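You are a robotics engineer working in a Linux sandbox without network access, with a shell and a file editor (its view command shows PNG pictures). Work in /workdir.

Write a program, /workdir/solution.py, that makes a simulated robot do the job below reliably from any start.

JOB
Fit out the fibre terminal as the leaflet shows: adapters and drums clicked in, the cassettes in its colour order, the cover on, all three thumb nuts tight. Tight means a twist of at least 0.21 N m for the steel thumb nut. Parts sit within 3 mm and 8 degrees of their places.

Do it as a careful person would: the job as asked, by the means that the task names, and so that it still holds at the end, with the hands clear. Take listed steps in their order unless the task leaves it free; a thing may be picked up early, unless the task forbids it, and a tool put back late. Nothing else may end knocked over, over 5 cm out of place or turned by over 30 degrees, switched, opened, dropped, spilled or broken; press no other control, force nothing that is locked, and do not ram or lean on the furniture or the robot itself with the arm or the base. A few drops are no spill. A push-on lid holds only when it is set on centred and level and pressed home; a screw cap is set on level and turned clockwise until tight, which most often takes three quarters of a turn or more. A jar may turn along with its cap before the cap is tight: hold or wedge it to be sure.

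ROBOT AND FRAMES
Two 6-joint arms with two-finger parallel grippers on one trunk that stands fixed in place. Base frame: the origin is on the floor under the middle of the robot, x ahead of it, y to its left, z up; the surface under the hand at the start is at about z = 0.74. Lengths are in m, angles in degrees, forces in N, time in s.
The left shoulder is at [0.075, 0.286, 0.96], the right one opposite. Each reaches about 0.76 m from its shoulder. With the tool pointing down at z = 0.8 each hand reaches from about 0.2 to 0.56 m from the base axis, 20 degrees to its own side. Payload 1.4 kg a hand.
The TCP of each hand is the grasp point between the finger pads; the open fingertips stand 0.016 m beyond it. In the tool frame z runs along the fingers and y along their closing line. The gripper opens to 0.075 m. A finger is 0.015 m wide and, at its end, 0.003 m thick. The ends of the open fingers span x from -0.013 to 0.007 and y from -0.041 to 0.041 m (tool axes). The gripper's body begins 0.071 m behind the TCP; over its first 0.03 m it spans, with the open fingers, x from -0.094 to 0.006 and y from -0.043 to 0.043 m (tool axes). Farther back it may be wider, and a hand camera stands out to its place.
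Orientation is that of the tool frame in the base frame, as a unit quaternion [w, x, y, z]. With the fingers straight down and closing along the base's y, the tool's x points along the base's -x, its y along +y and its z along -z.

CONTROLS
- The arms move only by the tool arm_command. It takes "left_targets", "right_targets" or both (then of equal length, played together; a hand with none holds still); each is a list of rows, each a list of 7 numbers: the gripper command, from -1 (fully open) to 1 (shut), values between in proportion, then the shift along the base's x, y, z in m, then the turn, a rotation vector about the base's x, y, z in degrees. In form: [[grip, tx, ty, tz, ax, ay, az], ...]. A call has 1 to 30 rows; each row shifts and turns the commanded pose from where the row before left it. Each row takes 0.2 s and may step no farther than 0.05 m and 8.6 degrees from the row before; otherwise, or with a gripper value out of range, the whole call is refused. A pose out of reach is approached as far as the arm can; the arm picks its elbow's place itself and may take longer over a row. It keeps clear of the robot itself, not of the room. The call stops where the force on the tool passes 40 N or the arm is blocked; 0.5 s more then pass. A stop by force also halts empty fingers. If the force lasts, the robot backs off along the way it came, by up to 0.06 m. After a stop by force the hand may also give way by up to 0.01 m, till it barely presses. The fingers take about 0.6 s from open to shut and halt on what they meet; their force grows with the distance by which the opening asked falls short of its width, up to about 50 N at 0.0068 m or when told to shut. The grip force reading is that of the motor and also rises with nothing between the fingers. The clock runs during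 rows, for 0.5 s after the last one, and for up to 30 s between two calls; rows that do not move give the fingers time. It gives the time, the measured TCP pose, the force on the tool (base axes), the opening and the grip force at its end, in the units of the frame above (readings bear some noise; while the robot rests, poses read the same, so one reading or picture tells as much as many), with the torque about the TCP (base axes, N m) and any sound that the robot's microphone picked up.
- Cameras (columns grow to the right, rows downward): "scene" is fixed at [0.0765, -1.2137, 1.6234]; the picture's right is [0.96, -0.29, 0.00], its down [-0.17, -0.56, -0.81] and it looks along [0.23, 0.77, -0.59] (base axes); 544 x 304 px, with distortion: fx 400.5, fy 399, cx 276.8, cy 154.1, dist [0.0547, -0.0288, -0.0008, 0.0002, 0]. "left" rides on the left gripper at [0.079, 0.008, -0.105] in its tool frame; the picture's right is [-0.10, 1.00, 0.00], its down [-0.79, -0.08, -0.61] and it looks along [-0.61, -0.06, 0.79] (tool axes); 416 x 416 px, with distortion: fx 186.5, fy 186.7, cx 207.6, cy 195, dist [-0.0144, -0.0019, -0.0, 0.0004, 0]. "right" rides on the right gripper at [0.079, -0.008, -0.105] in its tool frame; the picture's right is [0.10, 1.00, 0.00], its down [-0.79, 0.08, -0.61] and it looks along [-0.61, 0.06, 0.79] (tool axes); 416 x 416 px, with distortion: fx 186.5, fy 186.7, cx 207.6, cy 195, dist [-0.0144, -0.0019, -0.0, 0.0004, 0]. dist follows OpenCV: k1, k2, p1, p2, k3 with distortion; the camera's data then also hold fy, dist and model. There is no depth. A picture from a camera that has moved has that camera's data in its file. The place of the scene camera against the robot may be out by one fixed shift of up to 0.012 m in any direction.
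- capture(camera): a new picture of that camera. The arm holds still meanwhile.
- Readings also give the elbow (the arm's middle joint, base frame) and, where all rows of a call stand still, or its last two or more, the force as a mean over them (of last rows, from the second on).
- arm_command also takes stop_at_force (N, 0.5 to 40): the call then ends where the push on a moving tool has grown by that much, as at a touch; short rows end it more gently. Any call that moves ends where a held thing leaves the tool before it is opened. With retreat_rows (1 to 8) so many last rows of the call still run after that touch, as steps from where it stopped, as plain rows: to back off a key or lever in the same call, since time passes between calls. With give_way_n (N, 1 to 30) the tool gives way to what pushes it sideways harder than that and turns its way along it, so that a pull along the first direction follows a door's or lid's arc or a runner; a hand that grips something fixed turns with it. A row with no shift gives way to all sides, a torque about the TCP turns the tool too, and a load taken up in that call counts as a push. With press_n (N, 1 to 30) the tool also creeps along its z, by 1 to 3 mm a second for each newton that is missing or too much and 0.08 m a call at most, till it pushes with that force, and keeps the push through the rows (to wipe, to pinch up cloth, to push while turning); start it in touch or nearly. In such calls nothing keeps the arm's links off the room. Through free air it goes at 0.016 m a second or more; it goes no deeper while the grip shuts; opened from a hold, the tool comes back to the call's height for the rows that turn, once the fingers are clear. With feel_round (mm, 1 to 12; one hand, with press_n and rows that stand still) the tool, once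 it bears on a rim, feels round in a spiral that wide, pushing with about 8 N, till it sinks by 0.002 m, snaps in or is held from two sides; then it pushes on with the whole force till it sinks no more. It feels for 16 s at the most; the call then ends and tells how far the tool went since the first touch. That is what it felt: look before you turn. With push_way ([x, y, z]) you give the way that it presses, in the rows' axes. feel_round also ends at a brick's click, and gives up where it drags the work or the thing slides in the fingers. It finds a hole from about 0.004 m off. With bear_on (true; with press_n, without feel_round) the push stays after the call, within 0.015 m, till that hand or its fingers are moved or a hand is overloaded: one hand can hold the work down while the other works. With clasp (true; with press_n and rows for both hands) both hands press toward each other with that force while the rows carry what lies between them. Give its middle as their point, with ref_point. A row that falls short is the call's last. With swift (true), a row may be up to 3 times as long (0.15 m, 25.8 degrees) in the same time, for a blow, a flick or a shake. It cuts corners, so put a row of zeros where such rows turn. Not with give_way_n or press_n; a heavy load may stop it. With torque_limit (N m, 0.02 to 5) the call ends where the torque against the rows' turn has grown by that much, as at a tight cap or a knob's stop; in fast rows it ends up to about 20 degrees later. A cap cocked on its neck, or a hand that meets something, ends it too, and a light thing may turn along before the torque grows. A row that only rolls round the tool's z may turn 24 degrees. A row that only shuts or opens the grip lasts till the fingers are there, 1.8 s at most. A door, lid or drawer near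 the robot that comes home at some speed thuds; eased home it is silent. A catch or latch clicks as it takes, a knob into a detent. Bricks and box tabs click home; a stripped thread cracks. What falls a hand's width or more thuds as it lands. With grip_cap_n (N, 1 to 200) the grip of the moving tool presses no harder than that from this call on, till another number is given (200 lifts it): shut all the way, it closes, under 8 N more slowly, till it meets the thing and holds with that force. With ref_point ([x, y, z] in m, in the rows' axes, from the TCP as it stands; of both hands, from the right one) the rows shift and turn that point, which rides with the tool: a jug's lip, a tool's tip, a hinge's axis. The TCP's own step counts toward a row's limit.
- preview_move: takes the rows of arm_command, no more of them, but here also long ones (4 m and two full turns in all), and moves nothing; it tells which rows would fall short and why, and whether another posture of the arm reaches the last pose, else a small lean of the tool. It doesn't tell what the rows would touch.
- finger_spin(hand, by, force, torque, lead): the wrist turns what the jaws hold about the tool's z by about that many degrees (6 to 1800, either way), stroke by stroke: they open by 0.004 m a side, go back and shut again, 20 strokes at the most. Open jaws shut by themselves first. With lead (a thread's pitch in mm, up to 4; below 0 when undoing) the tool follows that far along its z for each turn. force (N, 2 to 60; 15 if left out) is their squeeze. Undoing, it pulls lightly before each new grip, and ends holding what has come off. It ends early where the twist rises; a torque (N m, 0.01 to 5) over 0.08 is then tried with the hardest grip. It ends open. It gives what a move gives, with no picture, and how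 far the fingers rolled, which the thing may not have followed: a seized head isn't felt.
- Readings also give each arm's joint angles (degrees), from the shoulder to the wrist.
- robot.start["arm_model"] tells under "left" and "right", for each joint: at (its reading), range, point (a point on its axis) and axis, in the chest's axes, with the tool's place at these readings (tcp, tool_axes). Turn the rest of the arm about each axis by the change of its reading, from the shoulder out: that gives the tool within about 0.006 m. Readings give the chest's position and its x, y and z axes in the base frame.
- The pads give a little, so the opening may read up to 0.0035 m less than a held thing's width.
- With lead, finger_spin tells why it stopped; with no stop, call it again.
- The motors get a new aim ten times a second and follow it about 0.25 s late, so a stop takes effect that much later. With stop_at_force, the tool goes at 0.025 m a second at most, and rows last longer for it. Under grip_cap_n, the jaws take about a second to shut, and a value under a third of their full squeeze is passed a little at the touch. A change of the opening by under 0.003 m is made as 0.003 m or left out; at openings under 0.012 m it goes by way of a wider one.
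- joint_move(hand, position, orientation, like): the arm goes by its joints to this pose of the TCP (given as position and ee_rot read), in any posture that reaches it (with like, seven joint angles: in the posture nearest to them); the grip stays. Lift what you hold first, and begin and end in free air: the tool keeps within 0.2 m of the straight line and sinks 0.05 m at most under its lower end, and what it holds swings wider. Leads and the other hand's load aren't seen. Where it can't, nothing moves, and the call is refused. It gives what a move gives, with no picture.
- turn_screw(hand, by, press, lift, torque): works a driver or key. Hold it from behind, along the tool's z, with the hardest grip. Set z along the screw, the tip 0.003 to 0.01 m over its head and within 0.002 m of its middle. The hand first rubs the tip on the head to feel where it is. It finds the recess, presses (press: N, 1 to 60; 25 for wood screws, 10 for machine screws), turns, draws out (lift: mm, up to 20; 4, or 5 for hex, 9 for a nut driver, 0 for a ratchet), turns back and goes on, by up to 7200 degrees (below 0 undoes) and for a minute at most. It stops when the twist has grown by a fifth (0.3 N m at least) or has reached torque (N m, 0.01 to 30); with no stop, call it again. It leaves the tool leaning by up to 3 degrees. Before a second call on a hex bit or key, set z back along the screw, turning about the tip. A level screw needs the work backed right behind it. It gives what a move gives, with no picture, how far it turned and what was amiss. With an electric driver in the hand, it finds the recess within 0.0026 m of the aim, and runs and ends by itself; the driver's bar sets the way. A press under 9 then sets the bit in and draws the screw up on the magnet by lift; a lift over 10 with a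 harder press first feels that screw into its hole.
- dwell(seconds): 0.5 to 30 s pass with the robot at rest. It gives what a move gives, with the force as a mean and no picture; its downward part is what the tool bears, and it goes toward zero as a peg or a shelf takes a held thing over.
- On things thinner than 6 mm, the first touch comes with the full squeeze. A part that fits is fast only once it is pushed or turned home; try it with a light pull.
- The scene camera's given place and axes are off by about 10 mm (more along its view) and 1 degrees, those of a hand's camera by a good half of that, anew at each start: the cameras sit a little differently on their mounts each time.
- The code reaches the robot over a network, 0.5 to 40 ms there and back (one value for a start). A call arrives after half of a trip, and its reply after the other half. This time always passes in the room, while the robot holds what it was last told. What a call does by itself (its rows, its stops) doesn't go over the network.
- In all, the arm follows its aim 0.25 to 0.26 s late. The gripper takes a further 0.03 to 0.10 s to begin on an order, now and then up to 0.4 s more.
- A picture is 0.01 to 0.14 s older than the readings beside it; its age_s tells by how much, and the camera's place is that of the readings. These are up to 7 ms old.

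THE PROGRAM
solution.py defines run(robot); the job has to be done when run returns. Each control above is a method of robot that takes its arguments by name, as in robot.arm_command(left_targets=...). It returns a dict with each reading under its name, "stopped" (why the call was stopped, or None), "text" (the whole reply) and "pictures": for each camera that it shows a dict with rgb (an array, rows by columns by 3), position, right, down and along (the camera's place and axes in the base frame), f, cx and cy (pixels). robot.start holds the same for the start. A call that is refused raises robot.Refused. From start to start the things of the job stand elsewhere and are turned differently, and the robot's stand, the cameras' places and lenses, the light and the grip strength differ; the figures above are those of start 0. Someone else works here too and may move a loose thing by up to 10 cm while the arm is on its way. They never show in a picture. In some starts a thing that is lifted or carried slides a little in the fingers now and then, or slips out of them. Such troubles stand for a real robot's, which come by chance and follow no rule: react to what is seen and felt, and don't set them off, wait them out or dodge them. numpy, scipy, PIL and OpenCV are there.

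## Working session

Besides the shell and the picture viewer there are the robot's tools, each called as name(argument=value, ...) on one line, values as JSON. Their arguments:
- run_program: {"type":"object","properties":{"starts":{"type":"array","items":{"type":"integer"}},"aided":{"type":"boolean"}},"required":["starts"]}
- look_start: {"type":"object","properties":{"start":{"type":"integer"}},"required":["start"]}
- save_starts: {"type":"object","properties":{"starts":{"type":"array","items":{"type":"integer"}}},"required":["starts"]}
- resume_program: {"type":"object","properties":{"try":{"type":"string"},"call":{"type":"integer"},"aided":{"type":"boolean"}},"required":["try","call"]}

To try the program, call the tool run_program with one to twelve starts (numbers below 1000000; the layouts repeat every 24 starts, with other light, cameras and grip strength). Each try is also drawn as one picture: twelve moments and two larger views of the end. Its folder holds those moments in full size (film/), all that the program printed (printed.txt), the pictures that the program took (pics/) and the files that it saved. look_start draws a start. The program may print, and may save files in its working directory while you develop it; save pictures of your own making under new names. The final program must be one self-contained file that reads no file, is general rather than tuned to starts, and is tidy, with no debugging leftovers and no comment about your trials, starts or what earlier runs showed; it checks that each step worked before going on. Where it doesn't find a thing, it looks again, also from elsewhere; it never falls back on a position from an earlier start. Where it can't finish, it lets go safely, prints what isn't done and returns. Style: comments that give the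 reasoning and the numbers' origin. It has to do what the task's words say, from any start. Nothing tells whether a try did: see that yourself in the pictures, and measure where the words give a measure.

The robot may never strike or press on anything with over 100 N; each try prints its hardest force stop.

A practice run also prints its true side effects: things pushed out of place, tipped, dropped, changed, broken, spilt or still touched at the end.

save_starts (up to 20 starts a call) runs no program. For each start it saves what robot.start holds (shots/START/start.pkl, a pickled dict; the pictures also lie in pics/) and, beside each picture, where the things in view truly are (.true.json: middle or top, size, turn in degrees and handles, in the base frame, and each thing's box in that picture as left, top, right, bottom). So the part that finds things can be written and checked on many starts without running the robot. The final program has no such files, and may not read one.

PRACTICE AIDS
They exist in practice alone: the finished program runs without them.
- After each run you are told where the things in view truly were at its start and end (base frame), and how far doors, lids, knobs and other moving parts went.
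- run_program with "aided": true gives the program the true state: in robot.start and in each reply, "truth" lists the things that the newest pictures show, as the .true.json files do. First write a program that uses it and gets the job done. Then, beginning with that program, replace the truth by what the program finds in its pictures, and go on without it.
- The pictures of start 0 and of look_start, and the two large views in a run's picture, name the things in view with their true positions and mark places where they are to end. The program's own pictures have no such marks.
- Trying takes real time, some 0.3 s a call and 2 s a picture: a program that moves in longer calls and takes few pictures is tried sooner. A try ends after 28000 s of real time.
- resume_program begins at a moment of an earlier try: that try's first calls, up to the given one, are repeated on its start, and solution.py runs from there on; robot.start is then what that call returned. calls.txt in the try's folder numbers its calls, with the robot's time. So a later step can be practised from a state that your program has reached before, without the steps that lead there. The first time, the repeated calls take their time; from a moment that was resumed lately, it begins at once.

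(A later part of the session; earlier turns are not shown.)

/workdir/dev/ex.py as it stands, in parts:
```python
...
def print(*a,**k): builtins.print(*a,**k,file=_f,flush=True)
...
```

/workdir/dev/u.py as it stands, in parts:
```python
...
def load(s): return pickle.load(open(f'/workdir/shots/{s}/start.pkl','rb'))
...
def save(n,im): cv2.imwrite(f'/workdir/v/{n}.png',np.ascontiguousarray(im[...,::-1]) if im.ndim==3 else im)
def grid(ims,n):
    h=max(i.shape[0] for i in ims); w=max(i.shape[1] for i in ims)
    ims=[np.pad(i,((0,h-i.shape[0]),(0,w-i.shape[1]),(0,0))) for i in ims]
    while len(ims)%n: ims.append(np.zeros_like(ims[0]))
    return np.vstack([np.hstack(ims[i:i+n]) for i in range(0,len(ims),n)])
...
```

```bash
cd /workdir && cat src/d_vision.py src/e_arm.py dev/devtools.py
```

```text
# ---------------------------------------------------------------- pictures

# Spreads (mm, radians) of what is known about a pose before a picture is fitted.
UNKNOWN = np.array([50, 50, 50, 0.3, 0.3, 0.3])
STANDING = np.array([50, 50, 1.0, 0.004, 0.004, 1.0])


class Shot:
    """One picture of a hand camera, with the state of its arm."""

    def __init__(self, picture, arm):
        self.rgb = np.ascontiguousarray(picture["rgb"])
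        self.size = np.array(self.rgb.shape[1::-1])
        self.focal = np.array([picture["f"], picture["fy"]])
        self.centre = np.array([picture["cx"], picture["cy"]])
        self.lens = np.array(picture["dist"], float)
        self.arm, self.q, self.opening = arm, arm.q.copy(), arm.opening
        self.refresh()

    def refresh(self):
        """Work out the camera's place anew, from what is now known about the arm."""
        self.tool = self.arm.true_pose(self.q)
        self.pose = self.tool @ self.arm.mount
        self._fingers = self._grain = self._image = None

    @property
    def image(self):
        if self._image is None:
            self._image = cv2.GaussianBlur(self.rgb.astype(np.float32), (0, 0), 0.6)
        return self._image

    @property
    def fingers(self):
        """Mask of the pixels that the hand itself takes up."""
        if self._fingers is None:
            mask = np.zeros(self.rgb.shape[:2], np.uint8)
            for piece in hand_pieces(self.opening):
                corners = np.clip(self.pixels(apply(self.tool, piece)), -2000, 2000)
                cv2.fillConvexPoly(mask, cv2.convexHull((corners * 8).astype(np.int32)), 1, shift=3)
            self._fingers = cv2.dilate(mask, np.ones((3, 3))) > 0
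        return self._fingers

    @property
    def grain(self):
        """Edge normals as complex numbers of twice their angle, of size near 1 at a clear edge."""
        if self._grain is None:
            gx, gy = (cv2.Sobel(self.image, -1, *d, scale=1 / 8) for d in ((1, 0), (0, 1)))
            xx, yy, xy = (cv2.GaussianBlur(g.mean(2), (0, 0), 0.5) for g in (gx * gx, gy * gy, gx * gy))
            faint = 4.0  # grey levels a pixel; the grain of a bare surface stays below it
            self._grain = (xx - yy + 2j * xy) / (xx + yy + faint ** 2) * ~self.fingers
        return self._grain

    def pixels(self, points):
        local = (points - self.pose[:3, 3]) @ self.pose[:3, :3]
        depth = np.maximum(local[..., 2], 1.0)
        x, y = local[..., 0] / depth, local[..., 1] / depth
        r = np.minimum(x * x + y * y, 4)
        k1, k2, p1, p2 = self.lens[:4]
        gain = 1 + k1 * r + k2 * r * r
        u = x * gain + 2 * p1 * x * y + p2 * (r + 2 * x * x)
        v = y * gain + 2 * p2 * x * y + p1 * (r + 2 * y * y)
        return np.stack([u, v], -1) * self.focal + self.centre

    def plan_view(self, xs, ys, z):
        """The picture laid on a level grid, and where the grid is in free view."""
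        points = np.stack(np.broadcast_arrays(xs[:, None], ys, z), -1)
        return self.sample(self.pixels(points)), self.shows(points)

    def sample(self, uv, image=None):
        return cv2.remap(self.image if image is None else image, uv.astype(np.float32), None,
                         cv2.INTER_CUBIC, borderMode=cv2.BORDER_REPLICATE)

    def shows(self, points, others=()):
        """Which points are in the picture and hidden neither by the hand nor by other things."""
        uv = self.pixels(points)
        seen = (uv > 2).all(-1) & (uv < self.size - 3).all(-1)
        u, v = np.rint(uv[seen]).astype(int).T
        seen[seen] = ~self.fingers[v, u]
        for shape, pose in others:
            back = inverse(pose)
            seen[seen] = ~shape.hides(apply(back, self.pose[:3, 3]), apply(back, points[seen]), 0.3)
        return seen

    def visible(self, shape, pose, others=()):
        edges = shape.edges(apply(inverse(pose), self.pose[:3, 3]))
        seen = self.shows(apply(pose, edges[0]), others)
        return [part[seen] for part in edges]

    def normals(self, pose, points, ways):
        """Pixels of edge points, the edges' normals there, and pixels per mm along them."""
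        uv = self.pixels(apply(pose, points))
        along = self.pixels(apply(pose, points + ways)) - uv
        scale = np.linalg.norm(along, axis=-1) + 1e-9
        return uv, along[..., ::-1] * [-1, 1] / scale[..., None], scale

    def measure(self, pose, points, ways, runs, radius):
        """For each edge point: how far the picture's edge lies off it (pixels), the weight
        of that finding, and how the point moves across its edge with a step of the pose."""
        uv, normal, scale = self.normals(pose, points, ways)
        offsets = span(radius + 0.5, 0.5)
        profile = self.sample(uv[:, None] + normal[:, None] * offsets[:, None])
        slope, offsets = profile[:, 2:] - profile[:, :-2], offsets[1:-1]
        # Averaging with the neighbours on the same edge brings out faint edges.
        joined = (runs[1:] == runs[:-1]).astype(np.float32)
        total = slope.copy()
        total[1:] += slope[:-1] * joined[:, None, None]
        total[:-1] += slope[1:] * joined[:, None, None]
        g = np.sqrt((total ** 2).mean(2)) / (1 + np.r_[0, joined] + np.r_[joined, 0])[:, None]
        peak = (g[:, 1:-1] >= g[:, :-2]) & (g[:, 1:-1] > np.maximum(g[:, 2:], 2))
        appeal = peak * np.sqrt(g[:, 1:-1]) * np.exp(-0.5 * (offsets[1:-1] / (0.6 * radius)) ** 2)
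        best, row, found = appeal.argmax(1) + 1, np.arange(len(g)), peak.any(1)
        a, b, c = g[row, best - 1], g[row, best], g[row, best + 1]
        off = found * (offsets[best] + 0.25 * (a - c) / np.minimum(a - 2 * b + c, -1e-6))
        weight = found * np.minimum(b / 20, 1) * np.minimum(scale, 1)
        relative = inverse(self.pose) @ pose
        local = apply(relative, points)
        pull = normal * self.focal / local[:, 2:]
        pull = np.c_[pull, -(pull * local[:, :2]).sum(1) / local[:, 2]] @ relative[:3, :3]
        return off, weight, np.c_[pull, np.cross(points, pull)]

    def fit(self, shape, pose, spread, radii=(3, 2, 2, 1.5), others=(), anchor=None):
        """The pose near the given one that lays the shape's edges on the picture's, and the
        share of its edge points that then lie within 0.8 pixel of one."""
        anchor = pose if anchor is None else anchor
        prior = np.diag(np.asarray(spread, float) ** -2)
        for i, radius in enumerate(radii):
            if i % 3 == 0:
                edges = self.visible(shape, pose, others)
            if len(edges[0]) < 12:
                return pose, 0.0
            off, weight, J = self.measure(pose, *edges, radius)
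            step, back = np.zeros(6), prior @ step_to(pose, anchor)
            for width in (0.6, 0.25, 0.2, 0.2):
                w = weight / (1 + ((off - J @ step) / (radius * width)) ** 2) ** 1.5
                step = np.linalg.solve(J.T @ (J * w[:, None]) + prior, J.T @ (w * off) + back)
            pose = nudged(pose, step)
        return pose, float(np.mean((abs(off - J @ step) < 0.8) & (weight > 0)))

    def scan(self, shape, poses, others=(), most=160):
        """How well the shape's edges agree with the picture at each of many similar poses."""
        points, ways, _ = self.visible(shape, poses[len(poses) // 2], others)
        if len(points) < 12:
            return np.zeros(len(poses))
        thinned = slice(None, None, len(points) // most + 1)
        uv, normal, _ = self.normals(poses, points[thinned], ways[thinned])
        u, v = np.moveaxis(np.clip(np.rint(uv), 0, self.size - 1).astype(int), -1, 0)
        return (self.grain[v, u] * (normal[..., 0] - 1j * normal[..., 1]) ** 2).real.mean(-1)

    def search(self, shape, poses, spread, others=(), tries=3, radii=(3, 2, 2, 1.5)):
        """Fit from the most promising of many poses; the best result and its share of edges."""
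        scores = self.scan(shape, poses, others)
        corners = self.pixels(apply(poses, [shape.low, shape.high])).reshape(len(poses), -1)
        results = []
        for _ in range(tries):
            i = scores.argmax()
            results.append(self.fit(shape, poses[i], spread, radii, others))
            scores[abs(corners - corners[i]).max(1) < 3] = -1
        return max(results, key=lambda result: result[1])


def find_housing(shot):
    """The housing's pose in a picture from above, or None.

    It is sought as a pale, colourless oblong on the blue table; the fit of its
    inner ribs and pins then tells it from the leaflet and its front from its back.
    """
    pitch = 5
    xs, ys = np.arange(200, 900, pitch), np.arange(-500, 500, pitch)
    view, seen = shot.plan_view(xs, ys, 15)
    blueness = (view[..., 2] - view[..., 0]) / (view.mean(-1) + 10)
    table = np.percentile(blueness[seen], 70)
    pale = np.where((blueness < table / 2) & (view.min(-1) > 110), 1, -1).astype(np.float32) * seen
    found = []
    x, y = np.meshgrid(span(190, pitch), span(190, pitch), indexing="ij")
    for yaw in np.arange(0, 180, 6) * DEG:
        local = np.stack([x, y, 0 * x], -1) @ rot(2, yaw)
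        beyond = np.maximum(abs(local[..., 0]) - HALF_X, abs(local[..., 1]) - HALF_Y)
        kernel = (beyond < 0) - 1.5 * ((beyond > 5) & (beyond < 25))
        score = cv2.filter2D(pale, -1, kernel.astype(np.float32), borderType=cv2.BORDER_CONSTANT)
        score[(xs < 330) | (xs > 740)] = 0
        i, j = np.unravel_index(score.argmax(), score.shape)
        found.append((score[i, j], xs[i], ys[j], yaw))
    _, x, y, yaw = max(found)
    results = [refind_housing(shot, flat(x, y, yaw + turn), 25) for turn in (0, np.pi)]
    pose, share = max(results, key=lambda result: result[1])
    DEV.fit(shot, 'housing', pose, share, 'find')  #dbg
    return pose if share > 0.7 else None


def refind_housing(shot, guess, reach, others=()):
    """Fit the housing within reach (mm) and reach / 4 degrees of a guess, however it is tipped."""
    x, y, yaw = mesh(span(reach, 2.5), span(reach, 2.5), span(reach / 4, 1.5) * DEG)
    return shot.search(HOUSING.shape, guess @ flat(x, y, yaw), UNKNOWN, others, radii=(6, 5, 4, 3, 2, 2, 1.5))


# -------------------------------------------------------------------- arms

STIFFNESS = np.array([80, 80, 80, 10, 10, 10]) * 1e3  # N mm a radian, from pressing on the table
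WIDEST = 75.0
SHUT = 0.0


class Arm:
    """One arm. Its true joint angles are the readings plus offsets that calibration finds."""

    def __init__(self, robot, name):
        self.robot, self.name, self.shoulder = robot, name, SHOULDERS[name]
        self.side = np.sign(self.shoulder[1])
        self.offsets = np.zeros(6)
        self.read(robot.start)
        picture = robot.start["pictures"][name]
        axes = Rotation.from_matrix(np.transpose([picture[k] for k in ("right", "down", "along")]))
        self.mount = inverse(self.tool) @ frame(np.multiply(picture["position"], 1e3) - TABLE, axes.as_matrix())
        self.aim, self.goal, self.asked = self.q, self.tool, WIDEST
        self.trim = np.zeros(3)  # shift of the aim that makes up for friction and sag
        self.weight = 0.0  # of what is held, in N
        self.thing = self.grip = None  # what is held, and its pose in the tool's axes
        self.heard = ""

    def read(self, reply):
        """Take in the readings. The position has the finest steps, so it is trusted most."""
        w, x, y, z = reply[self.name + "_ee_rot"]
        angles = np.delete(reply[self.name + "_joint angles"], 2) - [0, 0, 0, 0, 90, 0]
        angles = angles * DEG * [-self.side, 1, 1, 1, -self.side, -self.side]
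        position = np.multiply(reply[self.name + "_position"], 1e3) - TABLE
        pose, J = forward(self.shoulder, angles)
        turn = rot_vector(Rotation.from_quat([x, y, z, w]).as_matrix() @ pose[:3, :3].T)
        scale = np.r_[[1 / 0.1] * 3, [1 / 0.0006] * 3]  # rounding of the readings: mm, radians
        A, b = J * scale[:, None], np.r_[position - pose[:3, 3], turn] * scale
        self.q = angles + np.linalg.solve(A.T @ A + np.eye(6) / 0.0006 ** 2, A.T @ b)
        self.opening = reply[self.name + "_grip_width"] * 1e3
        self.force = np.array(reply[self.name + "_contact_force"], float)

    def true_pose(self, q):
        return forward(self.shoulder, q + self.offsets)[0]

    @property
    def tool(self):
        return self.true_pose(self.q)

    def leeway(self, poses):
        """Degrees by which the joints stay inside their working range at these poses.

        The range ends 3 degrees before each stop, and 12 before a straight elbow,
        where the arm could no longer correct its reach.
        """
        q, short = backward(self.shoulder, poses)
        read = q - self.offsets
        stops = np.minimum(read - RANGES[:, 0], RANGES[:, 1] - read).min(-1) / DEG - 3
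        elbow = (np.minimum(q[..., 2], read[..., 2]) - STRAIGHT_ELBOW) / DEG - 12
        return np.minimum(stops, elbow - np.maximum(short, 0))

    def aim_for(self, pose, push=(0, 0, 0)):
        """The reading to ask for so that the tool comes to the pose and pushes with that force."""
        q = backward(self.shoulder, moved(pose, self.trim))[0]
        force = np.add(push, self.weight * UP)
        aim = q - self.offsets + forward(self.shoulder, q)[1][:3].T @ force / STIFFNESS
        aim[2] = max(aim[2], STRAIGHT_ELBOW + 6 * DEG)
        return np.clip(aim, RANGES[:, 0] + DEG, RANGES[:, 1] - DEG)

    def take_in(self, reply):
        self.read(reply)
        self.heard += " ".join(line for line in reply["text"].splitlines() if "sound" in line or "heard" in line)
        if reply["stopped"]:
            self.aim, self.goal, self.trim = self.q, self.tool, np.zeros(3)
            raise Trouble(f"the {self.name} arm {reply['stopped']}")

    def play(self, aims, opening=None, stride=45, **options):
        """Go through the aims by the joints, in rows of at most stride mm and 8 degrees."""
        self.asked = self.asked if opening is None else min(opening, WIDEST)
        rows, last = [], forward(self.shoulder, self.aim)[0]
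        for aim in aims:
            for count in itertools.count(1):
                poses = [last] + [forward(self.shoulder, q)[0] for q in np.linspace(self.aim, aim, count + 1)[1:]]
                steps = np.array([np.r_[b[:3, 3] - a[:3, 3], rot_vector(b[:3, :3] @ a[:3, :3].T) / DEG]
                                  for a, b in zip(poses, poses[1:])])
                if (np.linalg.norm(steps.reshape(-1, 2, 3), axis=2) <= [stride, 8.2]).all():
                    break
            rows += [[1 - 2 * self.asked / WIDEST, *(s[:3] / 1e3), *s[3:]] for s in steps]
            self.aim, last = aim, poses[-1]
        for i in range(0, len(rows), 30):
            targets = {self.name + "_targets": np.array(rows[i:i + 30]).tolist()}
            self.take_in(self.robot.arm_command(**targets, **options))

    def line(self, goal, push=(0, 0, 0), stride=25, **options):
        """Move in a straight line, ending with the given push."""
        step = step_to(self.goal, goal)
        count = int(max(np.linalg.norm(step[:3]) / stride, np.linalg.norm(step[3:]) / (7 * DEG))) + 1
        shares = np.arange(1, count + 1) / count
        aims = [self.aim_for(between(self.goal, goal, s), np.multiply(push, s)) for s in shares]
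        self.goal = goal
        self.play(aims, **options)

    def settle(self, goal, within=(1.0, 1.0, 2.0), tries=4, **options):
        """Move to a pose in free air and correct the aim till the readings agree with it."""
        for _ in range(tries):
            self.line(goal, **options)
            miss = goal[:3, 3] - self.tool[:3, 3]
            if (abs(miss) < within).all():
                break
            self.trim = self.trim + 0.7 * np.clip(miss, -8, 8)

    def jaws(self, opening, **options):
        self.play([self.aim], opening, **options)

    def look(self):
        picture = self.robot.capture(camera=self.name)["pictures"][self.name]
        shot = Shot(picture, self)
        DEV.shot(shot)  #dbg
        return shot

    def find_fingers(self, shots):
        """Set the camera's place on its mount by the outlines of the open fingers.

        It may be 20 mm off, mostly along the view. The fingers are darker than
        nearly anything behind them, so only clear edges count.
        """
        def outline(opening):
            corners = [(FINGER_OUTLINE + [0, opening / 2, 0]) * [1, side, 1] for side in (-1, 1)]
            return Shape(lines=[pair for c in corners for pair in zip(c, c[1:])], spacing=1)

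        views = [(shot, outline(shot.opening)) for shot in shots]
        shifts = np.transpose(mesh(span(9, 1), span(9, 1), span(22, 2))) @ self.mount[:3, :3].T
        scores = 0
        for shot, shape in views[:4]:
            shot.refresh()
            shot.fingers[:] = False
            scores = scores + shot.scan(shape, shot.tool @ frame(shifts), most=60)
        shift = shifts[scores.argmax()]
        for radius in (3, 2, 1.5, 1.5):
            found = []
            for shot, shape in views:
                off, weight, J = shot.measure(shot.tool @ frame(shift), *shape.edges(self.mount[:3, 3]), radius)
                found.append(np.c_[J[:, :3], off, weight ** 2 / (1 + (off / (0.3 * radius)) ** 2)])
            J, off, weight = np.split(np.vstack(found), [3, 4], axis=1)
            shift = shift + np.linalg.solve(J.T @ (J * weight) + 0.01 * np.eye(3), J.T @ (weight * off)).ravel()
        self.mount = moved(self.mount, -shift)
        for shot in shots:
            shot.refresh()
import os, pickle, time, numpy as np, builtins
np.set_printoptions(precision=1,suppress=True,linewidth=190)
class Dev:
    def __init__(s): s.f=open('log.txt','w') if os.path.exists('.link') else None; s.meta=[]; s.t0=time.time(); s.robot=None; s.truth=None; s.clock=0
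    def __call__(s,*a):
        builtins.print(f'[{s.clock:.0f}s p{len(s.meta)-1}]',*[round(float(x),2) if isinstance(x,(float,np.floating)) else x for x in a],file=s.f,flush=True)
    def shot(s,shot):
        shot.index=len(s.meta); s.meta.append(dict(arm=shot.arm.name,q=shot.q,opening=shot.opening,focal=shot.focal,centre=shot.centre,lens=shot.lens,mount=shot.arm.mount,offsets=shot.arm.offsets,fits=[],time=s.clock))
    def fit(s,shot,name,pose,share,tag=''):
        if hasattr(shot,'index') and s.meta: s.meta[shot.index]['fits'].append((name,np.linalg.inv(shot.pose)@pose,share,tag)); s.meta[shot.index].update(mount=shot.arm.mount,offsets=shot.arm.offsets)
    def watch(s,robot):
        class W:
            start=robot.start; Refused=robot.Refused
            def __getattr__(w,k):
                def f(**kw):
                    r=getattr(robot,k)(**kw); s.clock=r.get('time',s.clock); s.truth=r.get('truth',s.truth); s.last=r; return r
                return f
        s.truth=robot.start.get('truth'); return W()
    def save(s): pickle.dump(s.meta,open('meta.pkl','wb')); s('cpu',time.process_time(),'wall',time.time()-s.t0)
DEV=Dev()
```

```bash
cd /workdir && cat dev/t12.py dev/t13.py dev/ba2.py dev/u.py dev/t5.py; ls runs; cat solution.py | head -60
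```

```text
from lib import *; from u import *; from ba2 import overlay
import time,sys
from kin import R_of
MO=pickle.load(open('mounts.pkl','rb'))[1]
class R0:
    def __init__(s,st): s.start=load(st)
def shots007(st):
    rb=R0(st); arms={h:Arm(rb,h) for h in SHOULDERS}; L=pickle.load(open(f'../runs/007_start{st}/log.pkl','rb')); out={h:[] for h in arms}
    for l in L:
        if l['cam']=='scene' or l['tag']=='other': continue
        a=arms[l['cam']]; a.read(l['r']); s=Shot(l['pic'],a); s.tag=l['tag']; s.truth=l['truth']; out[a.name].append(s)
    return arms,out
if __name__=='__main__':
  for st in sorted({k[0] for k in MO}):
    arms,S=shots007(st)
    for h,a in arms.items():
        t=time.time(); m0=a.mount; rb=a.robot; a.read(rb.start); a.find_fingers([Shot(rb.start['pictures'][h],a)]); m1=a.mount; a.mount=m0
        a.find_fingers([s for s in S[h] if s.tag=='housing' and s.opening>70]); t1=time.time()
        tip=lambda m: apply(inverse(m),[0,0,16])
        for s in S[h]: s.refresh()
        r=[]
        for s in S[h][2:4]:
            p=find_housing(s); r.append(None if p is None else np.r_[p[:3,3],yaw_of(p)/DEG].round())
        print(st,h,tip(m1)-tip(MO[st,h][1]),tip(a.mount)-tip(MO[st,h][1]),*r,round(t1-t,2),round(time.time()-t1,2))
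from t12 import *
import lib
ims=[]
def f(shot,name,pose,share,tag=''):
    print(round(share,2),np.r_[pose[:3,3],yaw_of(pose)/DEG].round()); ims.append(overlay(shot,[(HOUSING.shape,pose)],2,crop=500))
lib.DEV.fit=f
for st,h,i in ((1,'right',2),(12,'right',2),(18,'right',2),(22,'left',2),(22,'right',2),(7,'left',3),(9,'left',3),(22,'left',3)):
    arms,S=shots007(st); a=arms[h]; a.read(a.robot.start); a.find_fingers([Shot(a.robot.start['pictures'][h],a)]); s=S[h][i]; s.refresh(); find_housing(s)
save('a',grid(ims,4))
"""parametric bundle adjustment on lib shapes: views = [shot,pose,sigma,anchor,others]"""
from lib import *
def ba(build,par,views,radii=(3,2,2,1.5,1.5),fixed=(),psig=2.,spacing=1.):
    keys=[k for k in par if k not in fixed]; par=dict(par); p0=dict(par); K=len(keys)
    for R in radii:
        M=Shape(*build(**par),spacing=spacing); Ms=[Shape(*build(**{**par,k:par[k]+.002}),spacing=spacing) for k in keys]; data=[]
        for s,T,sig,anchor,others in views:
            P,D,E=s.visible(M,T,others); eye=inverse(T@np.eye(4))@s.pose[:,3]
            d,w,Jm=s.measure(T,P,D,E,R); Jp=[]
            for m in Ms:
                Q,DD,EE=m.edges(eye[:3]); dd=((Q[None]-P[:,None])**2).sum(-1)+(1-abs(D@DD.T)); j=dd.argmin(1)
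                Jp.append(((Q[j]-P)*Jm[:,:3]).sum(1)/.002*(dd.min(1)<1e-3))
            data.append((Jm,np.array(Jp).T,d,w))
        N=K+6*len(views); x=np.zeros(N)
        for it in range(5):
            H=np.zeros((N,N)); b=np.zeros(N); rs=[]
            for j,(Jm,Jp,d,w0) in enumerate(data):
                idx=np.r_[0:K,K+6*j:K+6*j+6]; A=np.c_[Jp,Jm]; r=d-A@x[idx]; w=w0/(1+(r/(R*.25 if it else R*.6))**2)**1.5
                H[np.ix_(idx,idx)]+=A.T@(A*w[:,None]); b[idx]+=A.T@(w*d); rs.append(np.mean((abs(r)<.8)&(w0>0)))
                Pm=np.diag(1/np.array(views[j][2])**2); H[np.ix_(idx[K:],idx[K:])]+=Pm; b[idx[K:]]+=Pm@step_to(views[j][1],views[j][3])
            H[:K,:K]+=np.eye(K)/psig**2; b[:K]+=np.array([p0[k]-par[k] for k in keys])/psig**2
            x=np.linalg.solve(H,b)
        for k,dx in zip(keys,x): par[k]+=float(dx)
        for j,v in enumerate(views): v[1]=nudged(v[1],x[K+6*j:K+6*j+6])
    sd=np.sqrt(np.diag(np.linalg.inv(H))[:K])
    print(' '.join(f'{k}={par[k]:.2f}({s:.2f})' for k,s in zip(keys,sd))); print('inl',np.round(np.percentile(rs,[0,25,50,75,100]),2),len(rs))
    return par
def overlay(shot,items,k=3,crop=None,flip=True,rad=.8):
    im=cv2.resize(shot.rgb,None,fx=k,fy=k,interpolation=cv2.INTER_CUBIC); allp=[]
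    for shape,T in items:
        P=shot.visible(shape,T)[0]
        if not len(P): continue
        U=(shot.pixels(apply(T,P))+.5)*k-.5; allp.append(U)
        for u in U: cv2.circle(im,(int(u[0]*16),int(u[1]*16)),int(rad*12),(255,0,0),-1,cv2.LINE_AA,4)
    if crop:
        c=np.clip(allp[0].mean(0) if allp else np.array([208.,208])*k,crop/2,416*k-crop/2).astype(int)-crop//2; im=im[c[1]:c[1]+crop,c[0]:c[0]+crop]
    return im[::-1,::-1].copy() if flip else im
import pickle, numpy as np, cv2, json, glob, os
def load(s): return pickle.load(open(f'/workdir/shots/{s}/start.pkl','rb'))
def up(im,k=3,interp=cv2.INTER_CUBIC): return cv2.resize(im,None,fx=k,fy=k,interpolation=interp)
def save(n,im): cv2.imwrite(f'/workdir/v/{n}.png',np.ascontiguousarray(im[...,::-1]) if im.ndim==3 else im)
def grid(ims,n):
    h=max(i.shape[0] for i in ims); w=max(i.shape[1] for i in ims)
    ims=[np.pad(i,((0,h-i.shape[0]),(0,w-i.shape[1]),(0,0))) for i in ims]
    while len(ims)%n: ims.append(np.zeros_like(ims[0]))
    return np.vstack([np.hstack(ims[i:i+n]) for i in range(0,len(ims),n)])
def rect(shot,T,o,ex,ey,w,h,k):
    """plane picture: o = mm point at top-left, ex/ey unit dirs, w,h mm, k px/mm"""
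    from geo import app
    X,Y=np.meshgrid(np.arange(int(w*k))/k,np.arange(int(h*k))/k)
    P=(np.array(o)+X[...,None]*np.array(ex)+Y[...,None]*np.array(ey))/1e3
    uv=shot.px(app(T,P)); im=shot.at(uv,shot.rgb).astype(float)
    im[(uv<0).any(-1)|(uv>415).any(-1)]=np.nan
    return im
def ruled(im,x0,y0,k,sy=-1,step=10):
    im=np.nan_to_num(im).clip(0,255).astype('u1').copy(); h,w=im.shape[:2]
    for x in range(-200,200,step):
        u=int(round((x-x0)*k))
        if 0<=u<w:
            cv2.putText(im,str(x),(u-8,10),0,.35,(200,0,0))
            for y in range(-200,200,step):
                v=int(round((y-y0)*k*sy))
                if 0<=v<h: cv2.circle(im,(u,v),1,(255,0,0),-1); cv2.putText(im,str(y),(0,v+3),0,.35,(0,0,200))
    return im
from t4 import *
from kin import Kin,R_of,J
from scipy.optimize import least_squares
D={**pickle.load(open('h2_0.pkl','rb')),**pickle.load(open('h2_1.pkl','rb'))}
def toolT(l): h=l['cam']; return frame(l['r'][h+'_position'],R_of(l['r'][h+'_ee_rot']))
CAL={}
for st in sorted(D):
    W,res=D[st]; d=load(st); K={h:Kin(d,h) for h in ('left','right')}
    obs=[]
    for l,T,q in res:
        if q<.73: continue
        h=l['cam']; qq=np.radians(np.array(l['r'][h+'_joint angles'])[J]); p,R,Jm,Pj=K[h].fk(qq,True)
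        Tt=toolT(l); obs.append((h,qq,Tt,inv(Tt)@camT(l['pic']),T,Jm,Pj,frame(p,R)))
    if st==1: print('fk err',np.abs([diff(o[2],o[7]) for o in obs]).max(0)*1e3,'mount sd',np.std([diff(obs[0][3],o[3]) for o in obs if o[0]=='left'],0)*1e3)
    def resid(x,raw=False):
        Wn=nudge(W,np.r_[x[0],x[1],0,0,0,x[2]]); r=[]
        for h,qq,Tt,C,T,Jm,Pj,Tf in obs:
            y=x[3:15] if h=='left' else x[15:27]
            Tn=frame(*K[h].fk(qq+y[:6]))@inv(Tf)@Tt@nudge(C,y[6:])
            e=diff(Tt@inv(Tt)@Tn@inv(C),Wn@inv(T)@inv(C)); r.append(np.r_[e[:3]*1e3,np.degrees(e[3:])])
        r=np.array(r)
        if raw: return r
        pr=np.r_[x[:2]/.0004,x[2]/.005,np.tile(1/np.r_[[.05]*6,[.005]*3,[.012]*3],2)*x[3:]]
        return np.r_[(r/[1,1,1,.25,.25,.25]).ravel(),pr]
    x=least_squares(resid,np.zeros(27)).x; r=resid(x,True); r0=resid(0*x,True)
    CAL[st]=x
    print(st,'raw',np.sqrt((r0**2).mean(0)),'fit',np.sqrt((r**2).mean(0)))
    for y in (x[3:15],x[15:]): print('    dq',np.degrees(y[:6]),'mount',y[6:9]*1e3,np.degrees(y[9:]))
pickle.dump(CAL,open('cal.pkl','wb'))
002_start1
003_start0
004_start0
004_start24
006_start0
007_start1
007_start12
007_start13
007_start14
007_start17
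007_start18
007_start2
007_start22
007_start23
007_start3
007_start7
007_start9
008_start0
008_start24
008_start48
009_start0
009_start24
import sys; sys.path.insert(0,'/workdir/dev')
from k2 import *
from kin import R_of
from scipy.spatial.transform import Rotation as Rot
import pickle
def run(robot):
    log=[]; h='right'; B=BASE[h]; st={'C':None}
    def rec(r,tag):
        log.append(dict(tag=tag,C=st['C'],q=canon(h,r[h+'_joint angles']),T=frame(r[h+'_position'],R_of(r[h+'_ee_rot'])),stopped=r['stopped'],t=r['time']))
    def go(Ts,tag,g=-1,**kw):
        rows=[]
        for T in Ts:
            C=st['C']; rows.append([g,*map(float,T[:3,3]-C[:3,3]),*map(float,np.degrees(logR(T[:3,:3]@C[:3,:3].T)))]); st['C']=T
        r=robot.arm_command(**{h+'_targets':rows},**kw); rec(r,tag); return r
    def jm(T,h=h):
        x=Rot.from_matrix(T[:3,:3]).as_quat(); r=robot.joint_move(hand=h,position=T[:3,3].tolist(),orientation=[x[3],*x[:3]]); st['C']=T; rec(r,'jm'); return r
    def cap(c=h): log[-1]['pic']=robot.capture(camera=c)['pictures'][c]
    jm(frame([.3,.42,.97],grip_R(0,0)),'left')
    T=frame([.52,-.16,.86],grip_R(0,10)); jm(T); q0=ik(B,T[:3,3],T[:3,:3])[0]; go([T],'still')
    for j in range(6):
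        q=q0.copy()
        for k,d in enumerate([1]*6+[-1]*12+[1]*6):
            q[j]+=np.radians(.25)*d*(1.5 if j==2 else 1); go([fk(B,q)],j)
            if k%6==5 or k==8: cap()
    jm(frame([.36,-.10,.95],grip_R(0,0)))
    for p,y in (([.28,.04,1.08],-90),([.27,.06,.99],-90)):
        jm(frame(p,grip_R(y,45)),'left'); cap('left')
    jm(frame([.3,.3,1.0],grip_R(-45,20)),'left')
    jm(frame([.36,-.12,.95],grip_R(-90,0)))
    jm(frame([.36,.12,1.08],grip_R(-90,45)),'left'); cap('left')
    pickle.dump(log,open('log.pkl','wb'))
```

View /workdir/start0/pics/000_scene.png

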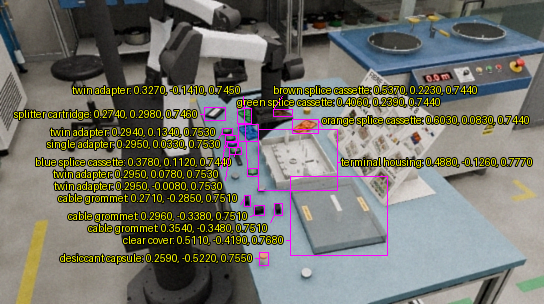

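```bash
cd /workdir && ls v | head -100; ls runs/006_start0 runs/007_start1 runs/007_start1/pics; cat shots/8/pics/*scene.true.json | head -c 3000
```

```text
a.png
b.png
c.png
runs/006_start0:
calls.txt
film
film.png
log.pkl
log.txt
pics
printed.txt
solution.py

runs/007_start1:
calls.txt
film
film.png
log.pkl
log.txt
pics
printed.txt
solution.py

runs/007_start1/pics:
000_left.json
000_left.png
000_right.json
000_right.png
000_scene.json
000_scene.png
003_scene.json
003_scene.png
005_left.json
005_left.png
007_left.json
007_left.png
010_left.json
010_left.png
012_left.json
012_left.png
014_left.json
014_left.png
017_left.json
017_left.png
019_left.json
019_left.png
021_left.json
021_left.png
023_left.json
023_left.png
025_left.json
025_left.png
028_left.json
028_left.png
030_left.json
030_left.png
032_left.json
032_left.png
034_left.json
034_left.png
037_left.json
037_left.png
041_right.json
041_right.png
044_right.json
044_right.png
046_right.json
046_right.png
048_right.json
048_right.png
051_right.json
051_right.png
053_right.json
053_right.png
055_right.json
055_right.png
057_right.json
057_right.png
059_right.json
059_right.png
062_right.json
062_right.png
064_right.json
064_right.png
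066_right.json
066_right.png
068_right.json
068_right.png
071_right.json
071_right.png
073_right.json
073_right.png
080_left.json
080_left.png
083_left.json
083_left.png
087_left.json
087_left.png
090_left.json
090_left.png
{"time_s": 0.0, "things": [{"name": "terminal housing", "centre": [0.505, 0.035, 0.777], "size": [0.26, 0.21, 0.074], "yaw": -90.0, "tilt": 0, "foot_top_z": [0.74, 0.814], "box": [252, 95, 337, 164]}, {"name": "splitter cartridge", "centre": [0.375, 0.363, 0.746], "size": [0.08, 0.05, 0.012], "yaw": 65.0, "tilt": 0, "foot_top_z": [0.74, 0.752], "box": [260, 196, 297, 225]}, {"name": "blue splice cassette", "centre": [0.402, 0.516, 0.744], "size": [0.1, 0.056, 0.009], "yaw": 93.0, "tilt": 0, "foot_top_z": [0.74, 0.749], "box": [208, 228, 254, 273]}, {"name": "orange splice cassette", "centre": [0.572, 0.304, 0.744], "size": [0.1, 0.056, 0.009], "yaw": -36.0, "tilt": 0, "foot_top_z": [0.74, 0.749], "box": [221, 153, 248, 183]}, {"name": "green splice cassette", "centre": [0.429, 0.24, 0.744], "size": [0.1, 0.056, 0.009], "yaw": 108.0, "tilt": 0, "foot_top_z": [0.74, 0.749], "box": [272, 159, 300, 189]}, {"name": "brown splice cassette", "centre": [0.643, 0.513, 0.744], "size": [0.1, 0.056, 0.009], "yaw": -161.0, "tilt": 0, "foot_top_z": [0.74, 0.749], "box": [138, 191, 184, 217]}, {"name": "desiccant capsule", "centre": [0.36, -0.451, 0.755], "size": [0.022, 0.022, 0.03], "yaw": 73.0, "tilt": 0, "foot_top_z": [0.74, 0.77]}, {"name": "cable grommet", "centre": [0.643, -0.138, 0.751], "size": [0.029, 0.015, 0.022], "yaw": -138.0, "tilt": 0, "foot_top_z": [0.74, 0.762], "box": [290, 88, 295, 95]}, {"name": "cable grommet", "centre": [0.303, -0.072, 0.751], "size": [0.029, 0.015, 0.022], "yaw": -80.0, "tilt": 0, "foot_top_z": [0.74, 0.762], "box": [368, 125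, 375, 136]}, {"name": "cable grommet", "centre": [0.341, -0.322, 0.751], "size": [0.029, 0.015, 0.022], "yaw": -13.0, "tilt": 0, "foot_top_z": [0.74, 0.762], "box": [384, 88, 393, 97]}, {"name": "clear cover", "centre": [0.526, -0.331, 0.768], "size": [0.26, 0.21, 0.057], "yaw": 1.0, "tilt": 0, "foot_top_z": [0.74, 0.797], "box": [302, 57, 384, 102]}, {"name": "single adapter", "centre": [0.345, 0.183, 0.753], "size": [0.022, 0.038, 0.009], "yaw": -90.0, "tilt": 0, "foot_top_z": [0.748, 0.757], "box": [315, 167, 329, 176]}, {"name": "twin adapter", "centre": [0.345, 0.279, 0.753], "size": [0.035, 0.038, 0.009], "yaw": -90.0, "tilt": 0, "foot_top_z": [0.748, 0.757], "box": [297, 186, 313, 199]}, {"name": "twin adapter", "centre": [0.345, 0.228, 0.753], "size": [0.035, 0.038, 0.009], "yaw": -90.0, "tilt": 0, "foot_top_z": [0.748, 0.757], "box": [306, 175, 323, 187]}, {"name": "twin adapter", "centre": [0.345, 0.142, 0.753], "size": [0.035, 0.038, 0.009], "yaw": -90.0, "tilt": 0, "foot_top_z": [0.748, 0.757], "box": [322, 158, 336, 168]}, {"name": "twin adapter", "centre": [0.352, 0.041, 0.745], "size": [0.035, 0.038, 0.009], "yaw": -83.0, "tilt": 0, "foot_top_z": [0.74, 0.749], "box": [335, 141, 349, 150]}]}
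```

```bash
cd /workdir/dev && cat t7.py | head -30; ls ../runs/006_start0/pics | grep png | tr '\n' ' '; python -c "
import cv2,glob,numpy as np
from u import *
fs=sorted(glob.glob('../runs/006_start0/pics/*t.png'))[2:]
ims=[cv2.imread(f)[::-1,::-1,::-1] for f in fs]
print(len(ims))
save('a',grid([cv2.resize(i,(312,312),interpolation=cv2.INTER_AREA) for i in ims[::2][:24]],6))
"
```

```text
from t4 import *
from kin import Kin,R_of,J
CAL=pickle.load(open('cal.pkl','rb'))
def toolT(l): h=l['cam']; return frame(l['r'][h+'_position'],R_of(l['r'][h+'_ee_rot']))
def camcal(st,l):
    h=l['cam']; K=Kin(load(st),h); qq=np.radians(np.array(l['r'][h+'_joint angles'])[J]); x=CAL[st]; y=x[3:15] if h=='left' else x[15:27]
    Tt=toolT(l); return frame(*K.fk(qq+y[:6]))@inv(frame(*K.fk(qq)))@Tt@nudge(inv(Tt)@camT(l['pic']),y[6:])
if __name__=='__main__':
  ims=[]
  for st in map(int,sys.argv[1:]):
    L=pickle.load(open(f'../runs/007_start{st}/log.pkl','rb')); k=.6
    X,Y=np.meshgrid(np.arange(900,150,-1/k),np.arange(650,-700,-1/k),indexing='ij'); Pw=np.stack([X,Y,X*0+745],-1)/1e3
    best=np.zeros(X.shape); out=np.zeros(X.shape+(3,),'u1')
    for l in L:
        if l['tag']!='survey' or l['cam']=='scene': continue
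        s=Shot(l['pic']); C=camcal(st,l); Q=app(inv(C),Pw); uv=s.px(Q); m=cv2.dilate(((s.im.max(2)<80)&(np.arange(416)[:,None]>165)).astype('u1'),np.ones((9,9))); 
        n,lab=cv2.connectedComponents(m); m=lab==lab[400,208]
        ok=(uv>2).all(-1)&(uv<413).all(-1)&(Q[...,2]>0)&(s.at(uv,m.astype('f4'))<.1); w=ok/np.linalg.norm(Q,axis=-1)
        im=s.at(uv,s.rgb); out[w>best]=im[w>best]; best=np.maximum(best,w)
    for sy in (1,-1):
        for r in (.49,.6,.68): cv2.circle(out,(int((650-sy*300)*k),int((900-60)*k)),int(r*1e3*k),(255,0,0))
    cv2.putText(out,str(st),(10,30),0,1,(255,0,0),2); ims.append(out)
  save('a',grid(ims,2))
000_left.png 000_right.png 000_scene.png 005_left.png 007_left.png 009_left.png 012_left.png 014_left.png 016_left.png 019_left.png 021_left.png 023_left.png 026_left.png 028_left.png 032_right.png 034_right.png 036_right.png 039_right.png 041_right.png 043_right.png 046_right.png 048_right.png 050_right.png 053_right.png 055_right.png 057_right.png 061_right.png 065_right.png 067_scene.png 068_right.png 070_scene.png 075_scene.png 26
```

View /workdir/v/a.png

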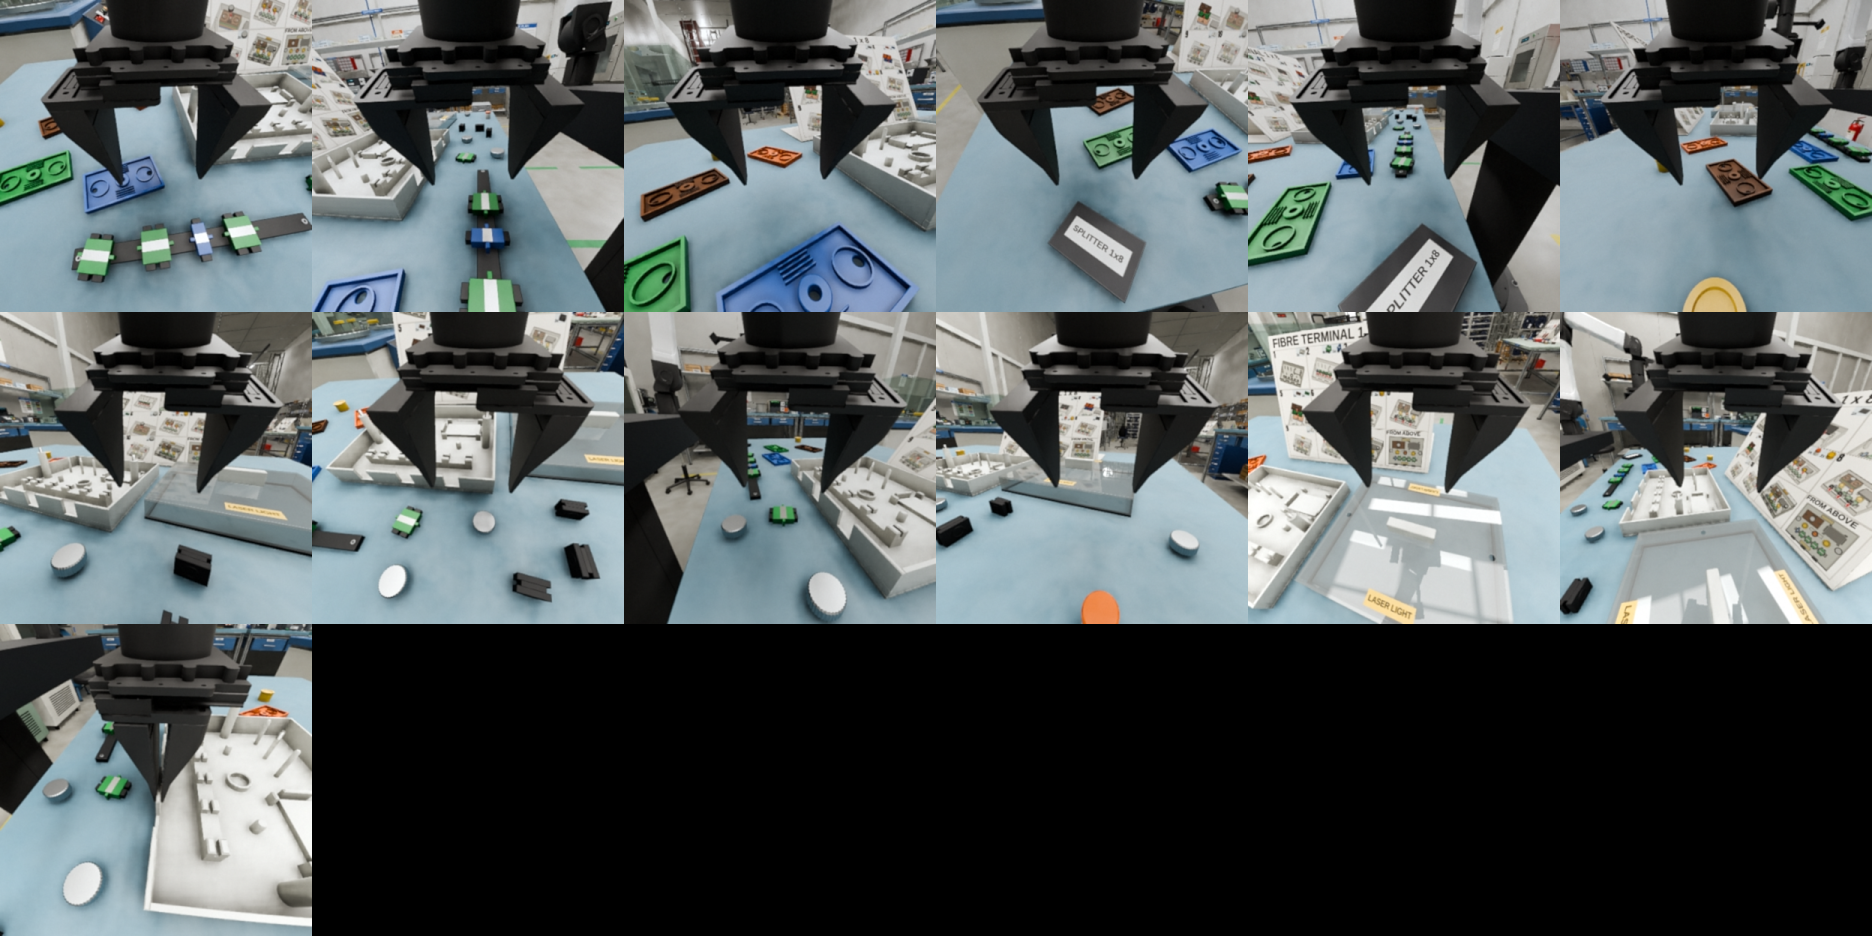

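```bash
cd /workdir/dev && export OMP_NUM_THREADS=1 OPENBLAS_NUM_THREADS=1 && python t7.py 22 7 1 12 && cat ../runs/007_start1/printed.txt | head; python - <<'E'
import pickle
L=pickle.load(open('/workdir/runs/007_start1/log.pkl','rb'))
print(L[3]['r'].keys()); print(L[3]['r'].get('text'))
E
```

```text
dict_keys(['stopped', 'text', 'time', 'left_position', 'left_ee_rot', 'left_contact_force', 'left_moment', 'left_grip_width', 'left_grasp_force', 'left_joint angles', 'left_elbow', 'right_position', 'right_ee_rot', 'right_contact_force', 'right_moment', 'right_grip_width', 'right_grasp_force', 'right_joint angles', 'right_elbow', "left joints allow a turn about the tool's z of", 'chest position', 'chest axes', 'truth'])
time: 8.6
left_position: [0.5126, 0.0826, 0.9879]
left_ee_rot: [0.219, 0.13, 0.967, -0.031]
left_contact_force: [-6.3, 4.0, -2.8]
left_moment: [0.02, -0.08, -0.01]
left_grip_width: 0.0
left_grasp_force: 42.0
left_joint angles: [26.3, 41.9, 0.0, 46.4, 66.6, 94.5, 9.9]
left_elbow: [0.2361, 0.2131, 1.157]
right_position: [0.2698, -0.4188, 0.9684]
right_ee_rot: [-0.001, 0.131, 0.991, -0.003]
right_contact_force: [-0.8, 1.3, -0.6]
right_moment: [0.01, -0.02, -0.02]
right_grip_width: 0.0749
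right_grasp_force: 0.0
right_joint angles: [-27.1, 2.5, 0.0, 104.7, 72.7, 90.4, -12.0]
right_elbow: [0.0878, -0.3139, 1.2239]
left joints allow a turn about the tool's z of: [130.0, -110.0]
chest position: [-0.0, 0.0, 0.9599]
chest axes: [[1.0, 0.0, 0.0], [0.0, 1.0, 0.0], [0.0, 0.0, 1.0]]
```

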